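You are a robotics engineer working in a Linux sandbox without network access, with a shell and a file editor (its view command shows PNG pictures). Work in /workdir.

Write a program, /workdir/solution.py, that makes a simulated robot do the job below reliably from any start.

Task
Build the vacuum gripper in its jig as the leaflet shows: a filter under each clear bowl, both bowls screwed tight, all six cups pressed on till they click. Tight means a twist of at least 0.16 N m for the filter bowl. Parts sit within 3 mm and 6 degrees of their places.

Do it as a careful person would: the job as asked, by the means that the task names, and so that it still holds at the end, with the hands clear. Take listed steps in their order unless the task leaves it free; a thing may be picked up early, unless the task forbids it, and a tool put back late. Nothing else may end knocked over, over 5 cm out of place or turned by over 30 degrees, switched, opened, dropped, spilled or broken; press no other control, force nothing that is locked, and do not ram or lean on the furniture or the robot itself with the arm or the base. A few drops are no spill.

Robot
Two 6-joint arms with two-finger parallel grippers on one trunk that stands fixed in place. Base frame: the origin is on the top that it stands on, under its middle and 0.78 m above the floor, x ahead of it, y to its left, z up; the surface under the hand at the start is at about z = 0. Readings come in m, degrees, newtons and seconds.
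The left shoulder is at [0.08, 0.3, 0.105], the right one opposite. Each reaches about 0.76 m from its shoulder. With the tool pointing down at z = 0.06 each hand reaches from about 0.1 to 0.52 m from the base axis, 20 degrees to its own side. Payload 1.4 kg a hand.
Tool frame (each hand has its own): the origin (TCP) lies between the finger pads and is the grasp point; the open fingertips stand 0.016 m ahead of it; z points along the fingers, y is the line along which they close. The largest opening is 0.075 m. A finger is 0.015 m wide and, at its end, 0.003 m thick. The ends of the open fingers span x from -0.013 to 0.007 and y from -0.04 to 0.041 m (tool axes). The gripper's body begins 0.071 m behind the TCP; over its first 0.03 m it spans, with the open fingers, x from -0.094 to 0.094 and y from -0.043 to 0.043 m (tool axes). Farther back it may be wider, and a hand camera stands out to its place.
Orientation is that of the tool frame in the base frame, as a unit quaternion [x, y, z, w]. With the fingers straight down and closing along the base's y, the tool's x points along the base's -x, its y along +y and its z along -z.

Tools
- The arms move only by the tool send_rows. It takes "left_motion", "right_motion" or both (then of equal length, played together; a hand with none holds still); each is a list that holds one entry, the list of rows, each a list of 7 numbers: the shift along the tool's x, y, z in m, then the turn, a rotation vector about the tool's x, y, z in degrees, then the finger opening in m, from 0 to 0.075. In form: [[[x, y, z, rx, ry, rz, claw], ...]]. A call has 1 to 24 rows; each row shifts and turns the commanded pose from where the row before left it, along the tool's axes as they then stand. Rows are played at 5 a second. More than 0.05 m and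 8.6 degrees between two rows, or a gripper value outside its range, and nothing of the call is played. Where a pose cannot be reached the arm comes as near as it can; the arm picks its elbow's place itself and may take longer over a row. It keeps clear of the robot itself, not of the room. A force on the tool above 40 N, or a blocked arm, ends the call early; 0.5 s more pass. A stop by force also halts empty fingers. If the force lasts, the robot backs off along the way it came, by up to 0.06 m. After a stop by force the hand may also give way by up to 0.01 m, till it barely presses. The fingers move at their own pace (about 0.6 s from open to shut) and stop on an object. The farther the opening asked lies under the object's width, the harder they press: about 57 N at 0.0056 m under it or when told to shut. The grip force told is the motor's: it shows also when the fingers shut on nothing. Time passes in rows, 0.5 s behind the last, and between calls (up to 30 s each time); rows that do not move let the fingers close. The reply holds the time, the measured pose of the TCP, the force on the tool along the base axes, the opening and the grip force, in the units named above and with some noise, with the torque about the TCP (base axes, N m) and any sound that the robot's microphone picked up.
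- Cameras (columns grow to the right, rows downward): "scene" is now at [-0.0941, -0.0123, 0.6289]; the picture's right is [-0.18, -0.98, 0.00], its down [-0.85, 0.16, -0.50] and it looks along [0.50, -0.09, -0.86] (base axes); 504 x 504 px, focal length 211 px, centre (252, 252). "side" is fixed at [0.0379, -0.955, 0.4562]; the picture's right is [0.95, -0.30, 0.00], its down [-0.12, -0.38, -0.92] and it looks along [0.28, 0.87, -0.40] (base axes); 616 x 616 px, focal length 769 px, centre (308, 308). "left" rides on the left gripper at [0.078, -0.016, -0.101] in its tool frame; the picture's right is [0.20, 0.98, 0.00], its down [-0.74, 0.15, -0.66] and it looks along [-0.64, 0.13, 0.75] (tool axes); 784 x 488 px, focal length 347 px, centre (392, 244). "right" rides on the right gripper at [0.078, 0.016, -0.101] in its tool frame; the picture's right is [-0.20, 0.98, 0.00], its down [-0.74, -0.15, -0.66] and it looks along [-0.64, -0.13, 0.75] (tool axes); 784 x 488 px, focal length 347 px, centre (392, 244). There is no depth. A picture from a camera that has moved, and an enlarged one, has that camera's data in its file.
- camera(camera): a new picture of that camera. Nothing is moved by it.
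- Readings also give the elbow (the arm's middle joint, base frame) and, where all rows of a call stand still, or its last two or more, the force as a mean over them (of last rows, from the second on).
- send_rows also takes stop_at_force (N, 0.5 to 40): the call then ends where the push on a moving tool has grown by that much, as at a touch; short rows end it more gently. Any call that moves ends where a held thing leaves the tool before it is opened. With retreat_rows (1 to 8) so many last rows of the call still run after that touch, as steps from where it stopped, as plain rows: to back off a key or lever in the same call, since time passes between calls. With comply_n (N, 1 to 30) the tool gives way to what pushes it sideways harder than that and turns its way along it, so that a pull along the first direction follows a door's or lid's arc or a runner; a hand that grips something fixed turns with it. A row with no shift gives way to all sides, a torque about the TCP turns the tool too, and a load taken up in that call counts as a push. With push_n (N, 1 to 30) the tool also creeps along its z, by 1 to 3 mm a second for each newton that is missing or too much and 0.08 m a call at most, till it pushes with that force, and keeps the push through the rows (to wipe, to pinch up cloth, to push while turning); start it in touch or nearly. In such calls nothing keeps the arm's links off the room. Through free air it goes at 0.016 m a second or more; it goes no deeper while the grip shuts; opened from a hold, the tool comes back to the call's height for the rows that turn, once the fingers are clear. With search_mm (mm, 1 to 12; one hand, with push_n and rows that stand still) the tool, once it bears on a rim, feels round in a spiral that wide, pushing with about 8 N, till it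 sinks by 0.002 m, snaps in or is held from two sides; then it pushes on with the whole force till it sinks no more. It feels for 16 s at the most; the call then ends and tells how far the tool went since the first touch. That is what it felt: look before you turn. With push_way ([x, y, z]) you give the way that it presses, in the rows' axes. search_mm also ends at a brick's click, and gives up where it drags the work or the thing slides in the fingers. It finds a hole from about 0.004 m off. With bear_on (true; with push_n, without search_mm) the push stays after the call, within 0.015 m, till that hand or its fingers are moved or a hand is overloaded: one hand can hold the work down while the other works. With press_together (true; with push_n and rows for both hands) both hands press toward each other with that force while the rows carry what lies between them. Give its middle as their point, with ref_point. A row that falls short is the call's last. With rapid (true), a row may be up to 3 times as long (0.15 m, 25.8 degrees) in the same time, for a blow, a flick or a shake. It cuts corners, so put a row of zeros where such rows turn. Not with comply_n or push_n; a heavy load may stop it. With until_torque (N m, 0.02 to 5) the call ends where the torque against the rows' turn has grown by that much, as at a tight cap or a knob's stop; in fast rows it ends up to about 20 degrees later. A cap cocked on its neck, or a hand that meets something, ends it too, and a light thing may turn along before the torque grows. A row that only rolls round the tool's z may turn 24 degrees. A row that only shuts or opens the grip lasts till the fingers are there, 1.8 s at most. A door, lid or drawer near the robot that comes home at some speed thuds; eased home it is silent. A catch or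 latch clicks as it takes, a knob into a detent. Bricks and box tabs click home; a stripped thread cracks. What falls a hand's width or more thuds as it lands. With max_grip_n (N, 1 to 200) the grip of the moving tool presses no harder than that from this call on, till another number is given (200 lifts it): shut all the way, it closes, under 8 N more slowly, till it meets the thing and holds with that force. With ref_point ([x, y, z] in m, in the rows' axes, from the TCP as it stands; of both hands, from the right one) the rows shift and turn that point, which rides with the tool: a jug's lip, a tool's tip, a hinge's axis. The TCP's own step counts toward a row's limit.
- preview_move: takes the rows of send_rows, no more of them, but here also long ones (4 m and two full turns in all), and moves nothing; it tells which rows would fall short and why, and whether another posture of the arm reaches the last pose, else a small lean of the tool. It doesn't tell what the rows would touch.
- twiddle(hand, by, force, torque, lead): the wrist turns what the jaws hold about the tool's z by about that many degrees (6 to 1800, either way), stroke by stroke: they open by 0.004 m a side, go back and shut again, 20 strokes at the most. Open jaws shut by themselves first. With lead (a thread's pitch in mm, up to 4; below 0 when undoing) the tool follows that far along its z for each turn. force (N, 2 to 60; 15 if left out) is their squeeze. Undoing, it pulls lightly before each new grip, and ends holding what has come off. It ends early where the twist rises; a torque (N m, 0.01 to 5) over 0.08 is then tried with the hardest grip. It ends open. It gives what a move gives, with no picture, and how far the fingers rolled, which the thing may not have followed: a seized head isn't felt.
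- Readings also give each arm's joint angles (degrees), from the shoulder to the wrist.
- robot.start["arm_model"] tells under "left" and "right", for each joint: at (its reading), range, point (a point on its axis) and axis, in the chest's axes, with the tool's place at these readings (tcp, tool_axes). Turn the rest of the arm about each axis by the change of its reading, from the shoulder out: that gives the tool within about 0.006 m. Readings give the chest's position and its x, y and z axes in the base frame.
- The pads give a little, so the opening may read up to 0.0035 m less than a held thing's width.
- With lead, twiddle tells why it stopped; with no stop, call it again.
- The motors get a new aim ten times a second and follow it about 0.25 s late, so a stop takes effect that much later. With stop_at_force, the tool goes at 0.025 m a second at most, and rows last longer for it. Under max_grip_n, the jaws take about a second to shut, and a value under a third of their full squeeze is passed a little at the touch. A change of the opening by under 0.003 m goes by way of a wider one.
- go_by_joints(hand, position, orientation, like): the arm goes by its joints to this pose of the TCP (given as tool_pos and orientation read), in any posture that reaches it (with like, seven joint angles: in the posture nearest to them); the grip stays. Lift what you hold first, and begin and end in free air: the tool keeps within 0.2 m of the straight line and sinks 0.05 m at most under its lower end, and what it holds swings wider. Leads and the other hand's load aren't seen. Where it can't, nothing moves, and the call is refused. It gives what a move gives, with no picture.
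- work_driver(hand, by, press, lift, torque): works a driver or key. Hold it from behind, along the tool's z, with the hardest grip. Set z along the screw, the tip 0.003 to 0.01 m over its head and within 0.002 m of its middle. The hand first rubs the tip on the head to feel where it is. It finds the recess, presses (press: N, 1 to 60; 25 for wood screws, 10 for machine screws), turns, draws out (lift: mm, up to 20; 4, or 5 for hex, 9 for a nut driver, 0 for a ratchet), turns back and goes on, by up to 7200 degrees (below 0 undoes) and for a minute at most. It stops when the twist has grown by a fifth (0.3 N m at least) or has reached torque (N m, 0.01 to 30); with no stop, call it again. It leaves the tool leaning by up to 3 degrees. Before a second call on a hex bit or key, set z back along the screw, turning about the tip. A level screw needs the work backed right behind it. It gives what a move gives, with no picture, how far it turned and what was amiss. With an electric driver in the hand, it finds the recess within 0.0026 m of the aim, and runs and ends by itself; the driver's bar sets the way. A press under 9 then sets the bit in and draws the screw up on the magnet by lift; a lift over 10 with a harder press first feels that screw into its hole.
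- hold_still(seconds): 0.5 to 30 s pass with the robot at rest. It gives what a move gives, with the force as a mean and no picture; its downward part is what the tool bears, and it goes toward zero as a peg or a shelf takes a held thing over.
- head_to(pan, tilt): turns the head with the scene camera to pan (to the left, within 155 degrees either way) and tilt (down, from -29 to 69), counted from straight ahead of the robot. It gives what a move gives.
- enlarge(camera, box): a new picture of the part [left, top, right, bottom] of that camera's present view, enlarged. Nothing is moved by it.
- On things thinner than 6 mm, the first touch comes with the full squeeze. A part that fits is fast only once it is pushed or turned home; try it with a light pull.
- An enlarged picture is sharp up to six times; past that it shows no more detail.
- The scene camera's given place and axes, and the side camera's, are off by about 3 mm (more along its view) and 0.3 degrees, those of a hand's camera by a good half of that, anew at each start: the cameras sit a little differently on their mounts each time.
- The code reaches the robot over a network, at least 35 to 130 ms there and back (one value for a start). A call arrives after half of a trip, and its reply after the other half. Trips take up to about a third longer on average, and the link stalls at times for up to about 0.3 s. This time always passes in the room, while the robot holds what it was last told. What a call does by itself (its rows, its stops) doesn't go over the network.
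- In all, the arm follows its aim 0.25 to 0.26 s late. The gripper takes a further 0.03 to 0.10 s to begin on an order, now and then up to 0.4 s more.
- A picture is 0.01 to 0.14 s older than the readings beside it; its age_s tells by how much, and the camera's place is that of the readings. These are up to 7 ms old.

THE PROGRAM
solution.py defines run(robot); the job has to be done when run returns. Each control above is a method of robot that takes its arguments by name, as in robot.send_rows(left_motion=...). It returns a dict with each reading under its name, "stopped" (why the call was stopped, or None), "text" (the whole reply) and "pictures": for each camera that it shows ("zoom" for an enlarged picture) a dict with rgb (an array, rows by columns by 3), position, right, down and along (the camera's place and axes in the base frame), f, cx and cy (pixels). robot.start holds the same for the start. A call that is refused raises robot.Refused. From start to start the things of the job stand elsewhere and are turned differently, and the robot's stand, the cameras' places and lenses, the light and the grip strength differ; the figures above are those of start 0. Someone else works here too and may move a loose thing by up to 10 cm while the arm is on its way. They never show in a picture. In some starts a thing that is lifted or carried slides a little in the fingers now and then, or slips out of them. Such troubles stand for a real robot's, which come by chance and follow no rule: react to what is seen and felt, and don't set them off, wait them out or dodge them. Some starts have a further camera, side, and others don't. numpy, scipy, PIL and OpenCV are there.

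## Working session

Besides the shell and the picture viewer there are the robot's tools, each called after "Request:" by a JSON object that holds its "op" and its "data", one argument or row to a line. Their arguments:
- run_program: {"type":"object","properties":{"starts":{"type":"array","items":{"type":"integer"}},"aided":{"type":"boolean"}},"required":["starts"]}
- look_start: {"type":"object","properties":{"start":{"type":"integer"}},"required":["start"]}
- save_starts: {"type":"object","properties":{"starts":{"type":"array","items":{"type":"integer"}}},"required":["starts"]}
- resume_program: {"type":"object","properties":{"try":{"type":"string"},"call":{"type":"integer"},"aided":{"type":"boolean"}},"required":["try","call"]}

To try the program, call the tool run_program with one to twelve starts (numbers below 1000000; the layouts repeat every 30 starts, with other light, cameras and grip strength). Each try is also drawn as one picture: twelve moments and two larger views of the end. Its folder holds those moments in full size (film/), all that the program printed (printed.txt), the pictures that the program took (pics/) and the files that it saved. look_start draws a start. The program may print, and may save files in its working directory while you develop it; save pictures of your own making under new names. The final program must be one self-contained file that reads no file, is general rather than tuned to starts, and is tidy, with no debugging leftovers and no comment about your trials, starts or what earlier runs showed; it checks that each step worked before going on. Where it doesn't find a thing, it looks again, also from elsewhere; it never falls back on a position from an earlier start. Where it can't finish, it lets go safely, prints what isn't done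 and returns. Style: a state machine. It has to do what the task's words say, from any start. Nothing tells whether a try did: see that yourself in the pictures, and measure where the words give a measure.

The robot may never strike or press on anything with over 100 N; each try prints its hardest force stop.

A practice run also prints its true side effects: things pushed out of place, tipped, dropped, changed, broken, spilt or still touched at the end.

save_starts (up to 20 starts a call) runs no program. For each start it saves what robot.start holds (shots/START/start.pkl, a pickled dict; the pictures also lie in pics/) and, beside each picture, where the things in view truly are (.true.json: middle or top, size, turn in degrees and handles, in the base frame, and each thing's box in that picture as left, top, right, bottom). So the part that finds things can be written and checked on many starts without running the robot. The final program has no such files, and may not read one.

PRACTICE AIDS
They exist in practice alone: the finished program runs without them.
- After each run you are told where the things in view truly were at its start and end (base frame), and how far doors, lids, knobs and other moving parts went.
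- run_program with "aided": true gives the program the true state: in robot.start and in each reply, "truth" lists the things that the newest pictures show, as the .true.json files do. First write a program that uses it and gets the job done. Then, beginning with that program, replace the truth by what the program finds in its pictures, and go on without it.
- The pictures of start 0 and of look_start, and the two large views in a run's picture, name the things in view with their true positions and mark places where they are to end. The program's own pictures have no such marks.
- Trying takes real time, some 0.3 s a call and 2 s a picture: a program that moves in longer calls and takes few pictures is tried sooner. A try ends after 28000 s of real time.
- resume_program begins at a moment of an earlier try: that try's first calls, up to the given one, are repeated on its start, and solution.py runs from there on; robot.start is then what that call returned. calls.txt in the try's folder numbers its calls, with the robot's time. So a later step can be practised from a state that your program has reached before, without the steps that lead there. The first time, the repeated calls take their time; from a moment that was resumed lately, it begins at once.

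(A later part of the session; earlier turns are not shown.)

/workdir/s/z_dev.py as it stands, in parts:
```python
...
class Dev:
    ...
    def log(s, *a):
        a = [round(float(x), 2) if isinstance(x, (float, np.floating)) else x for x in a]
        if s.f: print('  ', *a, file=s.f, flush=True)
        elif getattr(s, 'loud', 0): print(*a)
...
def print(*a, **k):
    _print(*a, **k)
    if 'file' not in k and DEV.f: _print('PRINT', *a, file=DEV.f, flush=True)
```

View /workdir/v/a.png

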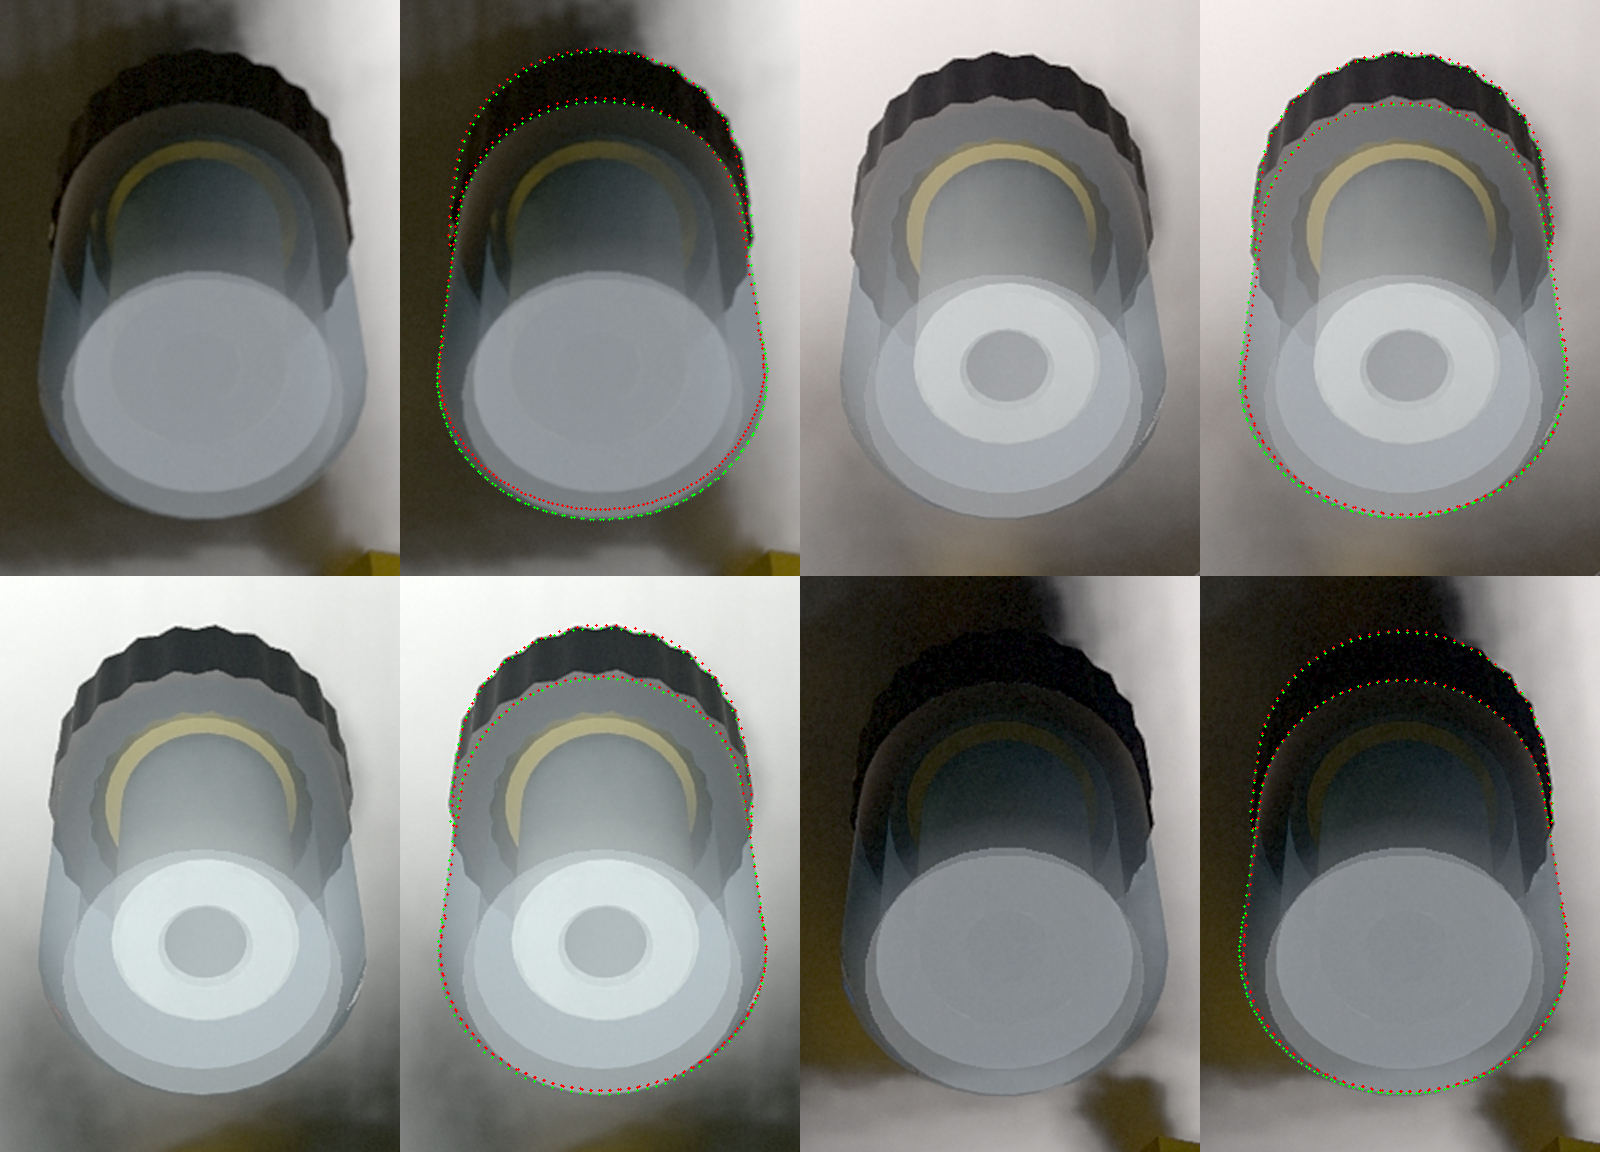

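```bash
cd /workdir && python - <<'E'
import re
for s,n in ((65,5),(69,3)):
    t=open(f'runs/018_start{s}/log.txt').read()
    for b in t.split('== '):
        if b.startswith('mount') and b.count('settle')==n: print(s,'\n'.join(l[:100] for l in b.splitlines()))
E
grep -B3 -A3 'not where' runs/018_start6[14]/log.txt | cut -c1-170; grep chosen runs/018_start6[24]/log.txt | cut -c14-170
```

```text
65 mount left t=952.1 real=980 cpu=198
   travel 11 4 45
   lag [ 0.07  0.66 -0.58  0.19  0.13  0.13]
   measure d128 large cup score 0.71 hits 0.61 moved [-2.92  2.2   1.08] axis 1.34
   sight d129 [ 1.7  -0.76 -0.19] [-0.29  0.25 -0.04] 157 0.62
   settle 3 [ 0.41  0.1  -0.82]
   lower [ 0.16 -0.44 11.41] [-0.22  0.15] [ 0.51  0.75 -0.22  0.99  0.83 -1.38]
   lower [ 0.32 -0.37 11.14] [-0.16  0.17] [-0.    0.99  0.27  1.02 -0.47 -0.21]
   lower [ 0.71 -0.35 10.74] [-0.15  0.2 ] [ 0.6   1.72  0.65  2.82 -0.46  0.03]
   lower [ 0.32 -0.55 10.93] [-0.17  0.21] [ 0.65  1.17 -0.09  1.68  0.6   0.53]
   lower [-0.23 -0.56 10.68] [-0.24  0.18] [ 0.06  1.95  0.18  3.5  -0.56  0.4 ]
   lower [ 0.33 -0.46 10.43] [-0.16  0.19] [-0.15  2.61  0.6   4.97 -1.73 -0.06]
   measure d130 large cup score 0.74 hits 0.62 moved [0.11 0.22 0.  ] axis 0.44
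   sight d131 [-0.16 -0.48 -0.39] [-0.02 -0.01 -0.05] 185 0.61
   settle 4 [-0.33  0.44  1.5 ]
   lower [ 0.51 -0.33 11.32] [-0.09 -0.1 ] [-0.78 -1.51  2.85 -3.59 -2.6   0.59]
   lower [ 0.72 -0.21 10.94] [-0.18  0.39] [-0.32  0.14  1.79  0.56 -2.95  0.34]
   lower [-1.   -0.87 10.13] [-0.16  0.33] [-0.69  2.62 -0.51  5.31 -3.38  0.3 ]
   lower [ 0.26  0.45 11.29] [-0.22  0.12] [-0.65  1.56 -1.22  1.54 -1.89  0.31]
   lower [-0.2   0.3  10.01] [-0.06  0.06] [-0.66  2.16 -0.72  2.76 -2.28  0.51]
   lower [ 0.12  0.06 10.34] [-0.14  0.1 ] [-0.7   1.4   0.77 -1.34 -1.77  0.42]
   lower [-0.65 -0.27  9.9 ] [-0.17  0.12] [-1.27  2.07  0.91  0.75 -2.41  0.62]
   lower [ 0.67  0.28 10.77] [-0.13  0.25] [-0.64  1.59  0.21 -0.52 -1.71 -0.27]
   lower [-0.33 -0.33 10.37] [-0.11  0.2 ] [ 0.03  2.25 -0.48  2.72 -0.63  0.75]
   lower [-0.18 -0.08  9.97] [-0.08  0.17] [-0.54  2.85  0.21  3.93 -1.93 -0.22]
   lower [ 0.87 -0.16 10.79] [-0.19  0.27] [-0.2   1.53 -0.5  -0.07 -1.05 -0.2 ]
   lower [-0.43 -0.6  10.55] [-0.16  0.3 ] [-0.28  2.29 -0.52  3.27 -1.76  0.55]
   lower [ 0.21 -0.03  9.95] [-0.08  0.24] [-0.33  3.   -0.22  5.09 -2.23 -0.22]
   lower [ 0.55  0.65 10.58] [-0.12  0.09] [ 0.43  1.73 -0.93  1.16 -0.21  0.49]
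   lower [ 0.04  0.2  10.46] [-0.11  0.16] [ 0.26  2.4  -0.36  1.34 -1.14  0.58]
   lower [ 0.41  0.38 10.1 ] [-0.02  0.15] [ 0.43  3.03  0.22  2.93 -1.45  0.58]
   measure d132 large cup score 0.74 hits 0.64 moved [-0.1   0.13  0.04] axis 0.21
   sight d133 [-0.07 -0.3  -0.3 ] [ 0.01 -0.02 -0.06] 184 0.61
   settle 4 [ 0.23 -0.18  0.99]
   lower [ 0.35 -0.55 11.17] [-0.1   0.22] [-0.11 -0.25  1.03 -0.57 -0.64 -0.09]
   lower [ 0.26 -0.64 10.85] [-0.1   0.24] [-0.01  0.53  1.13 -0.38 -0.6   0.28]
   lower [-0.51 -0.95 10.62] [-0.13  0.39] [-0.57  1.52  0.91  2.54 -1.12  0.35]
   lower [ 0.38 -0.43 10.16] [-0.05  0.2 ] [-0.38  2.11  1.1   3.27 -1.99 -0.68]
   lower [ 0.72 -0.75 11.27] [-0.15  0.42] [ 0.39  0.98  1.01 -0.07 -0.03  0.24]
   lower [ 0.17 -0.67 10.36] [-0.07  0.22] [ 0.28  1.51  0.23  2.51 -0.63  0.46]
   lower [ 0.19 -0.79 10.57] [-0.11  0.24] [-0.21  0.73  1.42 -0.81 -0.32  0.42]
   lower [ 0.12 -0.81 10.36] [-0.16  0.44] [-0.34  1.73  0.92  2.65 -1.13  0.27]
   lower [-0.03 -0.81  9.94] [-0.07  0.24] [-0.46  2.22  0.73  3.84 -1.73 -0.03]
   lower [ 0.2  -1.02 10.57] [-0.14  0.35] [-0.58  0.9   1.19 -0.08 -0.58 -0.11]
   lower [-0.17 -1.04 10.38] [-0.19  0.37] [-1.    1.66  1.25  3.22 -1.58 -0.03]
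   lower [ 0.22 -0.96 10.04] [-0.15  0.36] [-0.92  2.35  0.65  5.33 -2.23 -0.06]
   measure d134 large cup score 0.73 hits 0.65 moved [ 0.07 -0.08 -0.02] axis 0.17
   sight d135 [-0.7  -0.33 -0.25] [ 0.03  0.   -0.1 ] 184 0.62
   settle 4 [ 0.33 -0.06 -0.73]
   lower [-0.53  0.61 11.14] [ 0.04 -0.08] [-1.18  0.55  0.72 -1.43 -0.8  -1.05]
   lower [-0.27  0.65 10.63] [ 0.05 -0.07] [-0.9   0.49  1.6  -3.14 -0.6  -0.87]
   lower [-0.88  0.18 10.72] [ 0.03 -0.03] [-0.51  0.42  2.28 -4.66  0.05 -0.73]
   lower [-0.94  0.15 10.52] [-0.04  0.17] [-1.04  1.43  2.09 -1.88 -1.12 -0.92]
   lower [-0.59  0.22 10.29] [0.03 0.22] [-0.88  2.57  0.53  0.3  -1.33 -0.9 ]
   measure d136 large cup score 0.74 hits 0.77 moved [ 3.04 -2.54 -0.87] axis 2.12
   sight d137 [-0.08 -0.12  0.57] [-0.08 -0.05 -0.  ] 193 0.62
   settle 5 [-0.13 -0.14  2.46]
   lower [ 0.7  -0.45  7.29] [-0.03  0.19] [ 0.02 -0.7  -0.73  2.28 -1.02  0.11]
   lower [ 1.61 -0.26  2.22] [-0.06  0.12] [ 1.21  0.7  -1.61  6.05  0.11  0.36]
   lower [ 0.13 -0.78  1.8 ] [-0.07  0.1 ] [ 0.82  0.59  1.18 -0.28  0.43  1.21]
   lower [ 1.07 -1.25  1.78] [-0.13  0.36] [ 0.16  0.13  1.    0.6  -0.51  0.92]
   !! 1027.6 None ['heard: snap']
   lower [-0.11 -0.76  0.41] [-0.16  0.1 ] [-0.33  1.3   1.15  3.03 -1.41  0.65]
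69 mount right t=724.3 real=623 cpu=31
   travel 11 4 38
   lag [ 0.2   0.59 -0.12  0.04  0.05  0.16]
   measure d060 large cup score 0.76 hits 0.54 moved [-1.16 -0.44  1.28] axis 1.19
   sight d061 [ 0.17  1.43 -0.32] [ 0.22 -0.07 -0.03] 135 0.53
   settle 3 [0.35 0.32 1.31]
   lower [ 0.3   0.68 11.09] [-0.07  0.12] [-0.66 -0.83  1.5  -1.71  0.35  0.08]
   lower [ 0.77 -0.21 10.77] [-0.06  0.1 ] [-0.19  0.38  1.95 -2.33 -0.64 -0.65]
   lower [ 0.65  0.14 10.56] [-0.24 -0.02] [ 0.86  0.64  2.4  -0.54  1.34  0.49]
   lower [ 0.41  0.58 10.06] [-0.24 -0.11] [ 0.45  1.81  2.53  1.86  2.   -0.49]
   lower [ 0.65  1.04 10.41] [-0.41 -0.  ] [-0.93  1.34  1.28  0.5   0.23 -0.81]
   lower [ 0.65  0.86 10.32] [-0.39 -0.01] [-1.76  1.84  1.61  2.76 -0.25 -1.23]
   lower [ 0.88  0.3  10.08] [-0.38 -0.02] [-1.35  2.23  2.    4.47  0.64 -1.13]
   measure d062 large cup score 0.75 hits 0.63 moved [-0.79 -0.86  0.14] axis 0.17
   sight d063 [-0.3   0.32 -0.82] [ 0.06 -0.02 -0.01] 119 0.5
   settle 3 [0.24 0.42 1.58]
   lower [ 0.55 -0.03 10.78] [-0.24  0.1 ] [ 1.83 -0.43  1.24 -1.26  0.31  1.25]
   lower [ 0.92 -0.93 10.09] [-0.14  0.02] [ 1.12  0.75  1.39 -1.42 -0.59  1.03]
   lower [ 1.14 -1.12 10.  ] [-0.16 -0.06] [ 3.37  0.63  1.77 -2.02  1.64  1.8 ]
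   lower [ 0.69 -0.04  9.83] [-0.21 -0.15] [ 3.26  1.1   2.24 -0.24  2.23  0.94]
   lower [ 0.92 -0.15  9.55] [-0.29 -0.01] [3.09 1.49 2.79 1.42 2.79 1.3 ]
   measure d064 large cup score 0.69 hits 0.57 moved [ 1.26  1.25 -0.21] axis 0.19
   sight d065 [ 0.79 -0.79 -0.64] [ 0.16 -0.07 -0.15] 134 0.51
   settle 5 [-0.47 -0.55 -1.6 ]
   lower [-0.52  0.28 12.13] [0.08 0.18] [ 0.13 -0.19  0.98 -1.67  0.6  -0.39]
   lower [-1.5   0.28  9.32] [0.23 0.23] [-1.99  0.84  0.59 -2.05 -1.21 -1.04]
   lower [-0.92 -0.29  9.11] [0.11 0.23] [-2.    1.09  1.46 -3.88 -1.51 -1.07]
   lower [-1.01 -2.21  3.72] [0.54 0.33] [ 0.45  0.89  0.76 -1.33 -0.83  0.07]
   lower [-0.55 -1.6   1.5 ] [0.21 0.27] [ 2.66 -0.22  0.89 -3.42  1.12  2.02]
   !! 765.1 None ['heard: snap']
   lower [-0.97 -0.87  0.09] [0.29 0.44] [ 1.71  0.57  1.47 -5.21 -0.03  1.92]
runs/018_start61/log.txt-   travel 10 15 34
runs/018_start61/log.txt-   lag [ 0.02  0.59 -0.29 -0.22  0.06  0.33]
runs/018_start61/log.txt-   measure d049 bowl score 0.42 hits 0.46 moved [-4.08 -2.69 -4.17] axis 10.04
runs/018_start61/log.txt:PRINT fetch: the bowl is not where it was seen
runs/018_start61/log.txt-== recover right t=387.2 real=366 cpu=51
runs/018_start61/log.txt-== survey right t=391.8 real=368 cpu=51
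runs/018_start61/log.txt-   travel 1 58 58
--
runs/018_start64/log.txt-   travel 3 24 47
runs/018_start64/log.txt-   lag [ 0.02  0.4   0.71 -0.68  0.08 -0.12]
runs/018_start64/log.txt-   measure d043 filter score 0.29 hits 0.66 moved [ 26.12   3.07 -13.1 ] axis 2.38
runs/018_start64/log.txt:PRINT fetch: the filter is not where it was seen
runs/018_start64/log.txt-== recover right t=234.4 real=232 cpu=66
runs/018_start64/log.txt-== survey right t=240.1 real=234 cpu=66
runs/018_start64/log.txt-   travel 1 48 48
t62/log.txt:   chosen filter right cost 6.87 grip 10 7.0 [ 190.5  -379.31   23.  ] -> Seat [ 264.3  -123.84   48.66] [ 0. -0.  1.]
t62/log.txt:   chosen bowl right cost 6.45 grip 30 7.0 [176.21 -33.46  31.  ] -> Part [ 285. -400.    9.] [0. 0. 1.]
t64/log.txt:   chosen filter left cost 9.59 grip 30 7.0 [346.88 152.3   23.  ] -> Seat [309.49  38.96  48.67] [ 0. -0.  1.]
t64/log.txt:   chosen filter right cost 10.48 grip 10 7.0 [418.68 -22.67  23.  ] -> Seat [310.1  -69.04  48.66] [ 0. -0.  1.]
t64/log.txt:   chosen filter right cost 10.27 grip 20 7.0 [415.86 -81.3   23.  ] -> Seat [310.1  -69.04  48.66] [ 0. -0.  1.]
t64/log.txt:   chosen bowl right cost 7.49 grip 20 7.0 [ 433.72 -148.64   22.  ] -> Seat [310.1  -69.04  38.96] [ 0. -0.  1.]
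t64/log.txt:   chosen bowl left cost 8.22 grip 30 7.0 [392.92 171.11  31.  ] -> Seat [309.49  38.96  38.97] [ 0. -0.  1.]
t64/log.txt:   chosen small cup left cost 9.06 grip -30 7.0 [284.35 275.1   26.  ] -> Seat [273.79 -15.24  72.97] [ 0. -0.  1.]
t64/log.txt:   chosen small cup right cost 9.29 grip 30 7.0 [ 359.32 -268.95   26.  ] -> Seat [345.79 -14.83  72.96] [ 0. -0.  1.]
t64/log.txt:   chosen large cup left cost 7.13 grip 10 7.0 [287.25 329.44  26.  ] -> Seat [273.18  92.76  72.97] [ 0. -0.  1.]
t64/log.txt:   chosen large cup left cost 6.8 grip 30 7.0 [366.73 249.17  26.  ] -> Seat [345.18  93.17  72.97] [ 0. -0.  1.]
t64/log.txt:   chosen large cup left cost 6.9 grip 30 7.0 [366.58 329.27  26.  ] -> Seat [ 274.41 -123.24   72.96] [ 0. -0.  1.]
t64/log.txt:   chosen large cup right cost 24.17 grip 120 11.5 [ 465.6  -317.49   16.67] -> Part [228.02 188.02  24.33] [0.7  0.7  0.08]
t64/log.txt:   chosen large cup left cost 12.08 grip 50 7.0 [240.47 200.06  25.67] -> Seat [ 346.4  -122.83   72.96] [ 0. -0.  1.]
```

```bash
cd /workdir && wc -l s/*.py && cat s/a_geo.py s/b_see.py
```

```text
   92 s/a_geo.py
  240 s/b_see.py
   88 s/c_link.py
  164 s/d_find.py
  190 s/e_arm.py
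  122 s/f_bench.py
  142 s/g_plan.py
  449 s/h_job.py
   59 s/z_dev.py
 1546 total
"""Builds the vacuum gripper in its jig: two filters, two bowls screwed tight, six cups clicked on.

The head camera finds the manifold and the loose parts. Each arm learns its true geometry from its own
camera's views of the manifold. Every part is measured before it is gripped and again in the fingers,
and every step is checked by sight, sound or feel. The state machine is the class Job, at the end.
"""
import heapq
from contextlib import suppress
from dataclasses import dataclass
from functools import cache

import cv2
import numpy as np
from scipy import ndimage
from scipy.spatial.transform import Rotation

MM = 0.001
DEG = np.pi / 180
UP = np.array([0.0, 0.0, 1.0])
RANDOM = np.random.default_rng(0)


# ---------------------------------------------------------------- frames (all of these work on stacks too)

def turn(v):
    v = np.asarray(v, float)
    return Rotation.from_rotvec(v.reshape(-1, 3)).as_matrix().reshape(v.shape[:-1] + (3, 3))


def turn_of(R):
    return Rotation.from_matrix(R.reshape(-1, 3, 3)).as_rotvec().reshape(R.shape[:-1])


def frame(R=np.eye(3), p=(0, 0, 0)):
    T = np.zeros(np.broadcast_shapes(np.shape(R)[:-2], np.shape(p)[:-1]) + (4, 4))
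    T[..., :3, :3], T[..., :3, 3], T[..., 3, 3] = R, p, 1
    return T


def inv(T):
    R = T[..., :3, :3].swapaxes(-1, -2)
    return frame(R, -(R @ T[..., :3, 3:])[..., 0])


def carry(T, points):
    points = np.asarray(points)
    return points @ T[..., :3, :3].swapaxes(-1, -2) + (T[..., :3, 3] if points.ndim == 1 else T[..., None, :3, 3])


def shifted(T, d):
    return frame(T[..., :3, :3], T[..., :3, 3] + d)


def gap(A, B):
    """The shift and the turn, in the outer axes, that bring frame A to frame B."""
    return np.concatenate([B[..., :3, 3] - A[..., :3, 3], turn_of(B[..., :3, :3] @ A[..., :3, :3].swapaxes(-1, -2))], -1)


def norm(v):
    return np.linalg.norm(v, axis=-1)


def unit(v):
    return v / np.maximum(norm(v), 1e-12)[..., None]


def cross(a, b):
    return a[..., [1, 2, 0]] * b[..., [2, 0, 1]] - a[..., [2, 0, 1]] * b[..., [1, 2, 0]]


def angle(a, b):
    return np.arctan2(norm(cross(a, b)), (a * b).sum(-1))


def swing(a, b):
    """The smallest turn that takes direction a to direction b."""
    return turn(unit(cross(a, b + [1e-9, 0, 0])) * angle(a, b)[..., None])


def direction(heading, rise):
    heading, rise = np.broadcast_arrays(heading, rise)
    return np.stack([np.cos(heading) * np.cos(rise), np.sin(heading) * np.cos(rise), np.sin(rise)], -1)


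def attitude(yaw, pitch):
    """The tool pointing down with its camera looking towards yaw; pitch swings the fingers that way."""
    x, z = -direction(yaw, pitch), direction(yaw, np.subtract(pitch, np.pi / 2))
    return np.stack([x, cross(z, x), z], -1)


def grid(*ranges):
    return np.stack(np.meshgrid(*ranges, indexing='ij'), -1).reshape(-1, len(ranges))


# ---------------------------------------------------------------- the kit, as round or six-sided pieces

class Piece:
    """An upright frustum, given in mm. One with no height is a hole's mouth, seen only from the way it faces."""

    def __init__(self, stuff, z0, r0, z1, r1, xy=(0, 0), sides=36, faces=0):
        self.stuff, self.faces = stuff, faces
        self.xy, self.z = np.array(xy) * MM, (z0 * MM, z1 * MM)
        ring = direction(np.arange(sides) * 2 * np.pi / sides, 0.0)
        self.corners = (np.vstack([ring * r0 + UP * z0, ring * r1 + UP * z1]) + [*xy, 0]) * MM


def cup_pieces(colour, neck, waist, fold, lip, hole):
    pieces = [Piece(colour + ':neck', 0, neck, 11.2, neck), Piece(colour + ':lip', 28.8, waist, 33.3, lip),
              Piece(colour + ':rim', 33.3, lip, 34, lip), Piece('hole', 29.6, hole, 29.6, hole, faces=1),
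              Piece('hole', 0, hole, 0, hole, faces=-1)]
    for name, foot, z, top, below in ((':low', 11.2, 15.9, 20.1, neck), (':high', 20.1, 24.4, 28.8, waist)):
        pieces += [Piece(colour + name, foot, below, z - 0.5, fold), Piece(colour + name, z - 0.5, fold, z + 0.5, fold),
                   Piece(colour + name, z + 0.5, fold, top, waist)]
    return pieces


@dataclass(eq=False)
class Kind:
    """A sort of loose part. Its frame has the origin in its foot and z along its axis. Heights of seats are over the table."""
    name: str
    colour: str
    pieces: list
    radius: float
    height: float
    hold: float
    lean: float
    seats: list
    seated: float
    mouth: float

    @property
    def middle(self):
        return UP * self.height / 2


FILTER = Kind('filter', 'white', [Piece('white', 0, 8.6, 0.5, 9.1), Piece('white', 0.5, 9.1, 27.5, 9.1), Piece('white:top', 27.5, 9.1, 28, 8.6),
                                  Piece('hole', 27.5, 3.95, 27.5, 3.95, faces=1), Piece('hole', 0.5, 3.95, 0.5, 3.95, faces=-1)],
              0.009, 0.028, 0.019, 0.0, [(0, 54), (0, -54)], 0.0487, 0.062)
BOWL = Kind('bowl', 'clear', [Piece('black', 0, 16.3, 11.4, 16.3), Piece('clear', 11.4, 15.45, 40.8, 15.45), Piece('clear', 40.8, 15.45, 44, 12.8)],
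            0.0163, 0.044, 0.027, 0.0, [(0, 54), (0, -54)], 0.039, 0.077)
SMALL = Kind('small cup', 'red', cup_pieces('red', 7, 8.2, 11.45, 12.5, 3.25), 0.0125, 0.034, 0.022, 3 * DEG,
             [(36, 0), (-36, 0)], 0.073, 0.083)
LARGE = Kind('large cup', 'blue', cup_pieces('blue', 9, 11.7, 16.45, 18, 4.5), 0.018, 0.034, 0.022, 4.5 * DEG,
             [(36, 108), (36, -108), (-36, 108), (-36, -108)], 0.073, 0.083)
KINDS = [FILTER, BOWL, SMALL, LARGE]
BOARD, PLATE = (0.13, 0.4, 0.009), (0.055, 0.13, 0.0391)


def manifold_pieces():
    pieces = []
    for kind, neck, barb, tip in ((SMALL, 2.4, 3, 1.7), (LARGE, 3.7, 4.2, 2.95)):
        for xy in kind.seats:
            pieces += [Piece('brass', 39.1, 8.5, 45, 8.5, xy, 6), Piece('steel', 45, 5.4, 68, 5.4, xy), Piece('brass', 68, 8.5, 73, 8.5, xy, 6),
                       Piece('brass', 73, neck, 78, neck, xy), Piece('brass', 78, barb, 83, tip, xy)]
    for xy in FILTER.seats:
        pieces += [Piece('brass', 39.1, 11.25, 48.4, 11.25, xy), Piece('brass', 48.4, 3.4, 62, 3.4, xy)]
    return pieces


MANIFOLD = manifold_pieces()


# ---------------------------------------------------------------- laying models on pictures

def tint(rgb, colour):
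    """How surely pixels have that colour, from 0 to 1; None for a colour that has no hue."""
    r, g, b = rgb[..., 0], rgb[..., 1], rgb[..., 2]
    if colour == 'brass':
        return np.clip((g - b) / (g + b + 20) * 2.2 - 0.3, 0, 1) * np.clip((g / (r + 1) - 0.48) * 10, 0, 1)
    if colour == 'blue':
        return np.clip((b - r) / (b + r + 20) * 4 - 0.6, 0, 1)
    if colour == 'red':
        return np.clip((r - g) / (r + g + 20) * 6 - 0.7, 0, 1)
    return None


def sample(image, uv):
    flat = uv.reshape(-1, uv.shape[-2], 2).astype(np.float32)
    return cv2.remap(image, flat, None, cv2.INTER_LINEAR, borderMode=cv2.BORDER_REPLICATE).reshape(uv.shape[:-1] + image.shape[2:])


class View:
    """A picture, the pose of its camera, and a mask of what is known to be in the way."""

    def __init__(self, picture, pose=None):
        self.rgb = cv2.GaussianBlur(np.asarray(picture['rgb'])[..., :3].astype(np.float32), (0, 0), 0.8)
        axes = np.array([picture['right'], picture['down'], picture['along']], float).T
        self.pose = frame(turn(turn_of(axes)), picture['position']) if pose is None else pose
        self.f, self.centre = float(picture['f']), np.array([picture['cx'], picture['cy']]) - 0.5
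        self.size = np.array(self.rgb.shape[1::-1])
        self.hidden = np.zeros(self.rgb.shape[:2], bool)

    def pixels(self, points):
        """Points in the camera's frame, on the picture."""
        return self.centre + self.f * points[..., :2] / np.maximum(points[..., 2:], 0.005)

    def project(self, points):
        return self.pixels(carry(inv(self.pose), points))

    def shows(self, uv, border=0):
        return ((uv > border) & (uv < self.size - 1 - border)).all(-1)

    def at(self, image, uv):
        uv = np.clip(uv + 0.5, 0, self.size - 1).astype(int)
        return image[uv[..., 1], uv[..., 0]]

    def shadow(self, hulls):
        """The pixels that these convex things cover; each is given by its corners."""
        mask = np.zeros(self.rgb.shape[:2], np.uint8)
        for corners in hulls:
            cv2.fillConvexPoly(mask, cv2.convexHull(np.round(self.project(corners)).astype(np.int32)), 1)
        return mask > 0


def hulls(pieces, pose):
    return [carry(pose, piece.corners) for piece in pieces]


@dataclass
class Outline:
    """Points on a model's visible edges: in its own frame with their tangents, and on the picture with their normals."""
    points: np.ndarray
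    tangents: np.ndarray
    uv: np.ndarray
    normals: np.ndarray
    colours: np.ndarray


def outline(pieces, view, T, spacing=3.0):
    """The outline of a model that stands at T in the camera's frame."""
    eye = inv(T)[:3, 3]
    order = sorted(pieces, key=lambda p: (-round(float(norm(p.xy - eye[:2])), 5), abs(p.faces), -max(p.z[0] - eye[2], eye[2] - p.z[1], 0)))
    canvas = np.full(view.size[::-1], len(order), np.uint8)
    found = [(np.zeros((0, 3)), np.zeros((0, 3)), np.zeros((0, 2)), np.zeros(0, int))]
    for i, piece in enumerate(order):
        corners = carry(T, piece.corners)
        if corners[:, 2].min() < 0.02 or (piece.faces and piece.faces * unit(eye - UP * piece.z[0])[2] < 0.45):
            continue
        uv = view.pixels(corners)
        a = cv2.convexHull(uv.astype(np.float32), returnPoints=False)[:, 0]
        b = np.roll(a, -1)
        cv2.fillConvexPoly(canvas, np.round(uv[a] * 16).astype(np.int32), i, shift=4)
        sides, run = uv[b] - uv[a], np.r_[0, np.cumsum(norm(uv[b] - uv[a]))]
        steps = np.arange(spacing / 2, run[-1], spacing)
        k = np.searchsorted(run, steps) - 1
        along = (piece.corners[b] - piece.corners[a])[k]
        points = piece.corners[a[k]] + along * ((steps - run[k]) / np.diff(run)[k])[:, None]
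        found.append((points, unit(along), unit(sides[k, ::-1] * [1, -1]), np.full(len(k), i)))
    points, tangents, normals, owner = (np.concatenate(column) for column in zip(*found))
    uv = view.pixels(carry(T, points))
    inside, near, far = (view.at(canvas, uv + distance * normals) for distance in (-1.2, 1.8, 3))
    stuff = np.array([piece.stuff for piece in order] + [''])
    colour = np.array([name.split(':')[0] for name in stuff])
    keep = (stuff[inside] == stuff[owner]) & (stuff[near] != stuff[owner]) & (stuff[far] != stuff[owner])
    keep &= ((near < owner) | (near == len(order))) & view.shows(uv, 5) & ~view.at(view.hidden, uv)
    colours = np.where(colour[far] == colour[owner], 'fold', colour[owner])
    return Outline(points[keep], tangents[keep], uv[keep], normals[keep], colours[keep])


def nearest_edges(view, line, reach, colour):
    """How far out along each normal the picture's edge lies, and how sure that is."""
    steps = np.arange(-reach - 3, reach + 3.01, 0.5)
    across = line.uv[:, None] + steps[:, None] * line.normals[:, None]
    aside = (line.normals[:, ::-1] * [-1, 1])[:, None]
    profile = sum(sample(view.rgb, across + side * aside) for side in (-1, 0, 1)) / 3
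    light = np.log(profile + 25)
    slope = norm(light[:, 7:-5] - light[:, 5:-7])
    steps = steps[6:-6]
    worth = slope / (slope + 0.06) * np.exp(-0.5 * (steps / (1.2 * reach)) ** 2)
    worth[:, 1:-1] *= (slope[:, 1:-1] >= slope[:, :-2]) & (slope[:, 1:-1] > slope[:, 2:])
    worth[:, [0, -1]] = 0
    if colour:
        hue = tint(profile, colour)
        worth *= np.clip(hue[:, 2:-10] - hue[:, 10:-2], 0, 1) * (line.colours == colour)[:, None]
    i, k = np.arange(len(worth)), np.clip(worth.argmax(1), 1, len(steps) - 2)
    a, b, c = slope[i, k - 1], slope[i, k], slope[i, k + 1]
    return steps[k] + 0.25 * np.clip((a - c) / np.minimum(a - 2 * b + c, -1e-9), -1, 1), worth[i, k] * (worth[i, k] > 0.12)


def fit(pieces, view, pose, slack, reaches=(4, 3, 2, 2), colour=None, pivot=np.zeros(3)):
    """Pulls a model's pose on to the picture's edges. slack is how far it may shift along and turn about
    the base axes. Returns the pose, and which of the outline's points lie on an edge."""
    first, hits = pose, np.zeros(1, bool)
    for reach in reaches:
        line = outline(pieces, view, inv(view.pose) @ pose)
        if len(line.uv) < 20:
            break
        offsets, weights = nearest_edges(view, line, reach, colour)
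        goals = (line.uv * line.normals).sum(1) + offsets
        for step in range(4):
            points, centre = carry(pose, line.points), carry(pose, pivot)
            seen = carry(inv(view.pose), points)
            miss = goals - (view.pixels(seen) * line.normals).sum(1)
            pull = view.f / seen[:, 2:] * np.c_[line.normals, -(line.normals * seen[:, :2]).sum(1) / seen[:, 2]] @ view.pose[:3, :3].T
            J = np.c_[pull, cross(points - centre, pull)]
            scale = max(0.6, reach * 0.5 * 0.7 ** step)
            W, prior = weights / (1 + (miss / scale) ** 2), (2 * scale / np.asarray(slack)) ** 2
            back = np.r_[carry(first, pivot) - centre, gap(pose, first)[3:]]
            move = np.linalg.solve(J.T @ (J * W[:, None]) + np.diag(prior), J.T @ (W * miss) + prior * back)
            pose = frame(turn(move[3:]), centre + move[:3]) @ shifted(pose, -centre)
        hits = (weights > 0) & (np.abs(miss) < 1)
    return pose, hits


def seek_brass(view, pose, pivot, slack, count=3000):
    """A random search about a rough pose of the manifold for the one that lays its brass on brass."""
    points = carry(pose, [piece.corners.mean(0) for piece in MANIFOLD if piece.stuff == 'brass']) - pivot
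    brass, size = tint(view.rgb, 'brass'), view.f * 0.007 / norm(points + pivot - view.pose[:3, 3]).min()
    tries, spread = RANDOM.normal(size=(count, 6)), 0.35 * np.minimum(1, np.repeat([0.01, 0.1], 3) / slack)
    for step, blur in enumerate((1.3, 1.0, 0.7, 0.5, 0.4, 0.3)):
        moves = frame(turn(tries[:, 3:] * slack[3:]), pivot + tries[:, :3] * slack[:3])
        uv = view.project(carry(moves, points))
        seen = view.at(cv2.GaussianBlur(brass, (0, 0), blur * size), uv) * view.shows(uv)
        best = np.argsort(0.03 * (tries ** 2).sum(1) - np.sqrt(seen + 0.01).sum(1))[:100]
        tries = (tries[best, None] + RANDOM.normal(size=(100, 30, 6)) * np.linspace(0, 1.5, 30)[:, None] * spread * 0.65 ** step).reshape(-1, 6)
    return moves[best[0]] @ shifted(pose, -pivot)


class Camera:
    def __init__(self, robot, name):
        self.robot, self.name = robot, name
        self.lens = View(robot.start['pictures'][name])

    def take(self, pose=None, centre=None, size=None):
        """A new view: the whole one, or one enlarged to show size on each side of a point."""
        if centre is None:
            return View(self.robot.camera(camera=self.name)['pictures'][self.name], pose)
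        lens, point = self.lens, carry(inv(pose), centre)
        half = lens.size / 2 * np.clip(2 * lens.f * size / max(point[2], 0.02) / lens.size[1], 1 / 6, 1)
        middle = np.clip(lens.pixels(point), half, lens.size - half)
        box = np.round([middle - half, middle + half]).astype(int).ravel().tolist()
        return View(self.robot.enlarge(camera=self.name, box=box)['pictures']['zoom'], pose)
```

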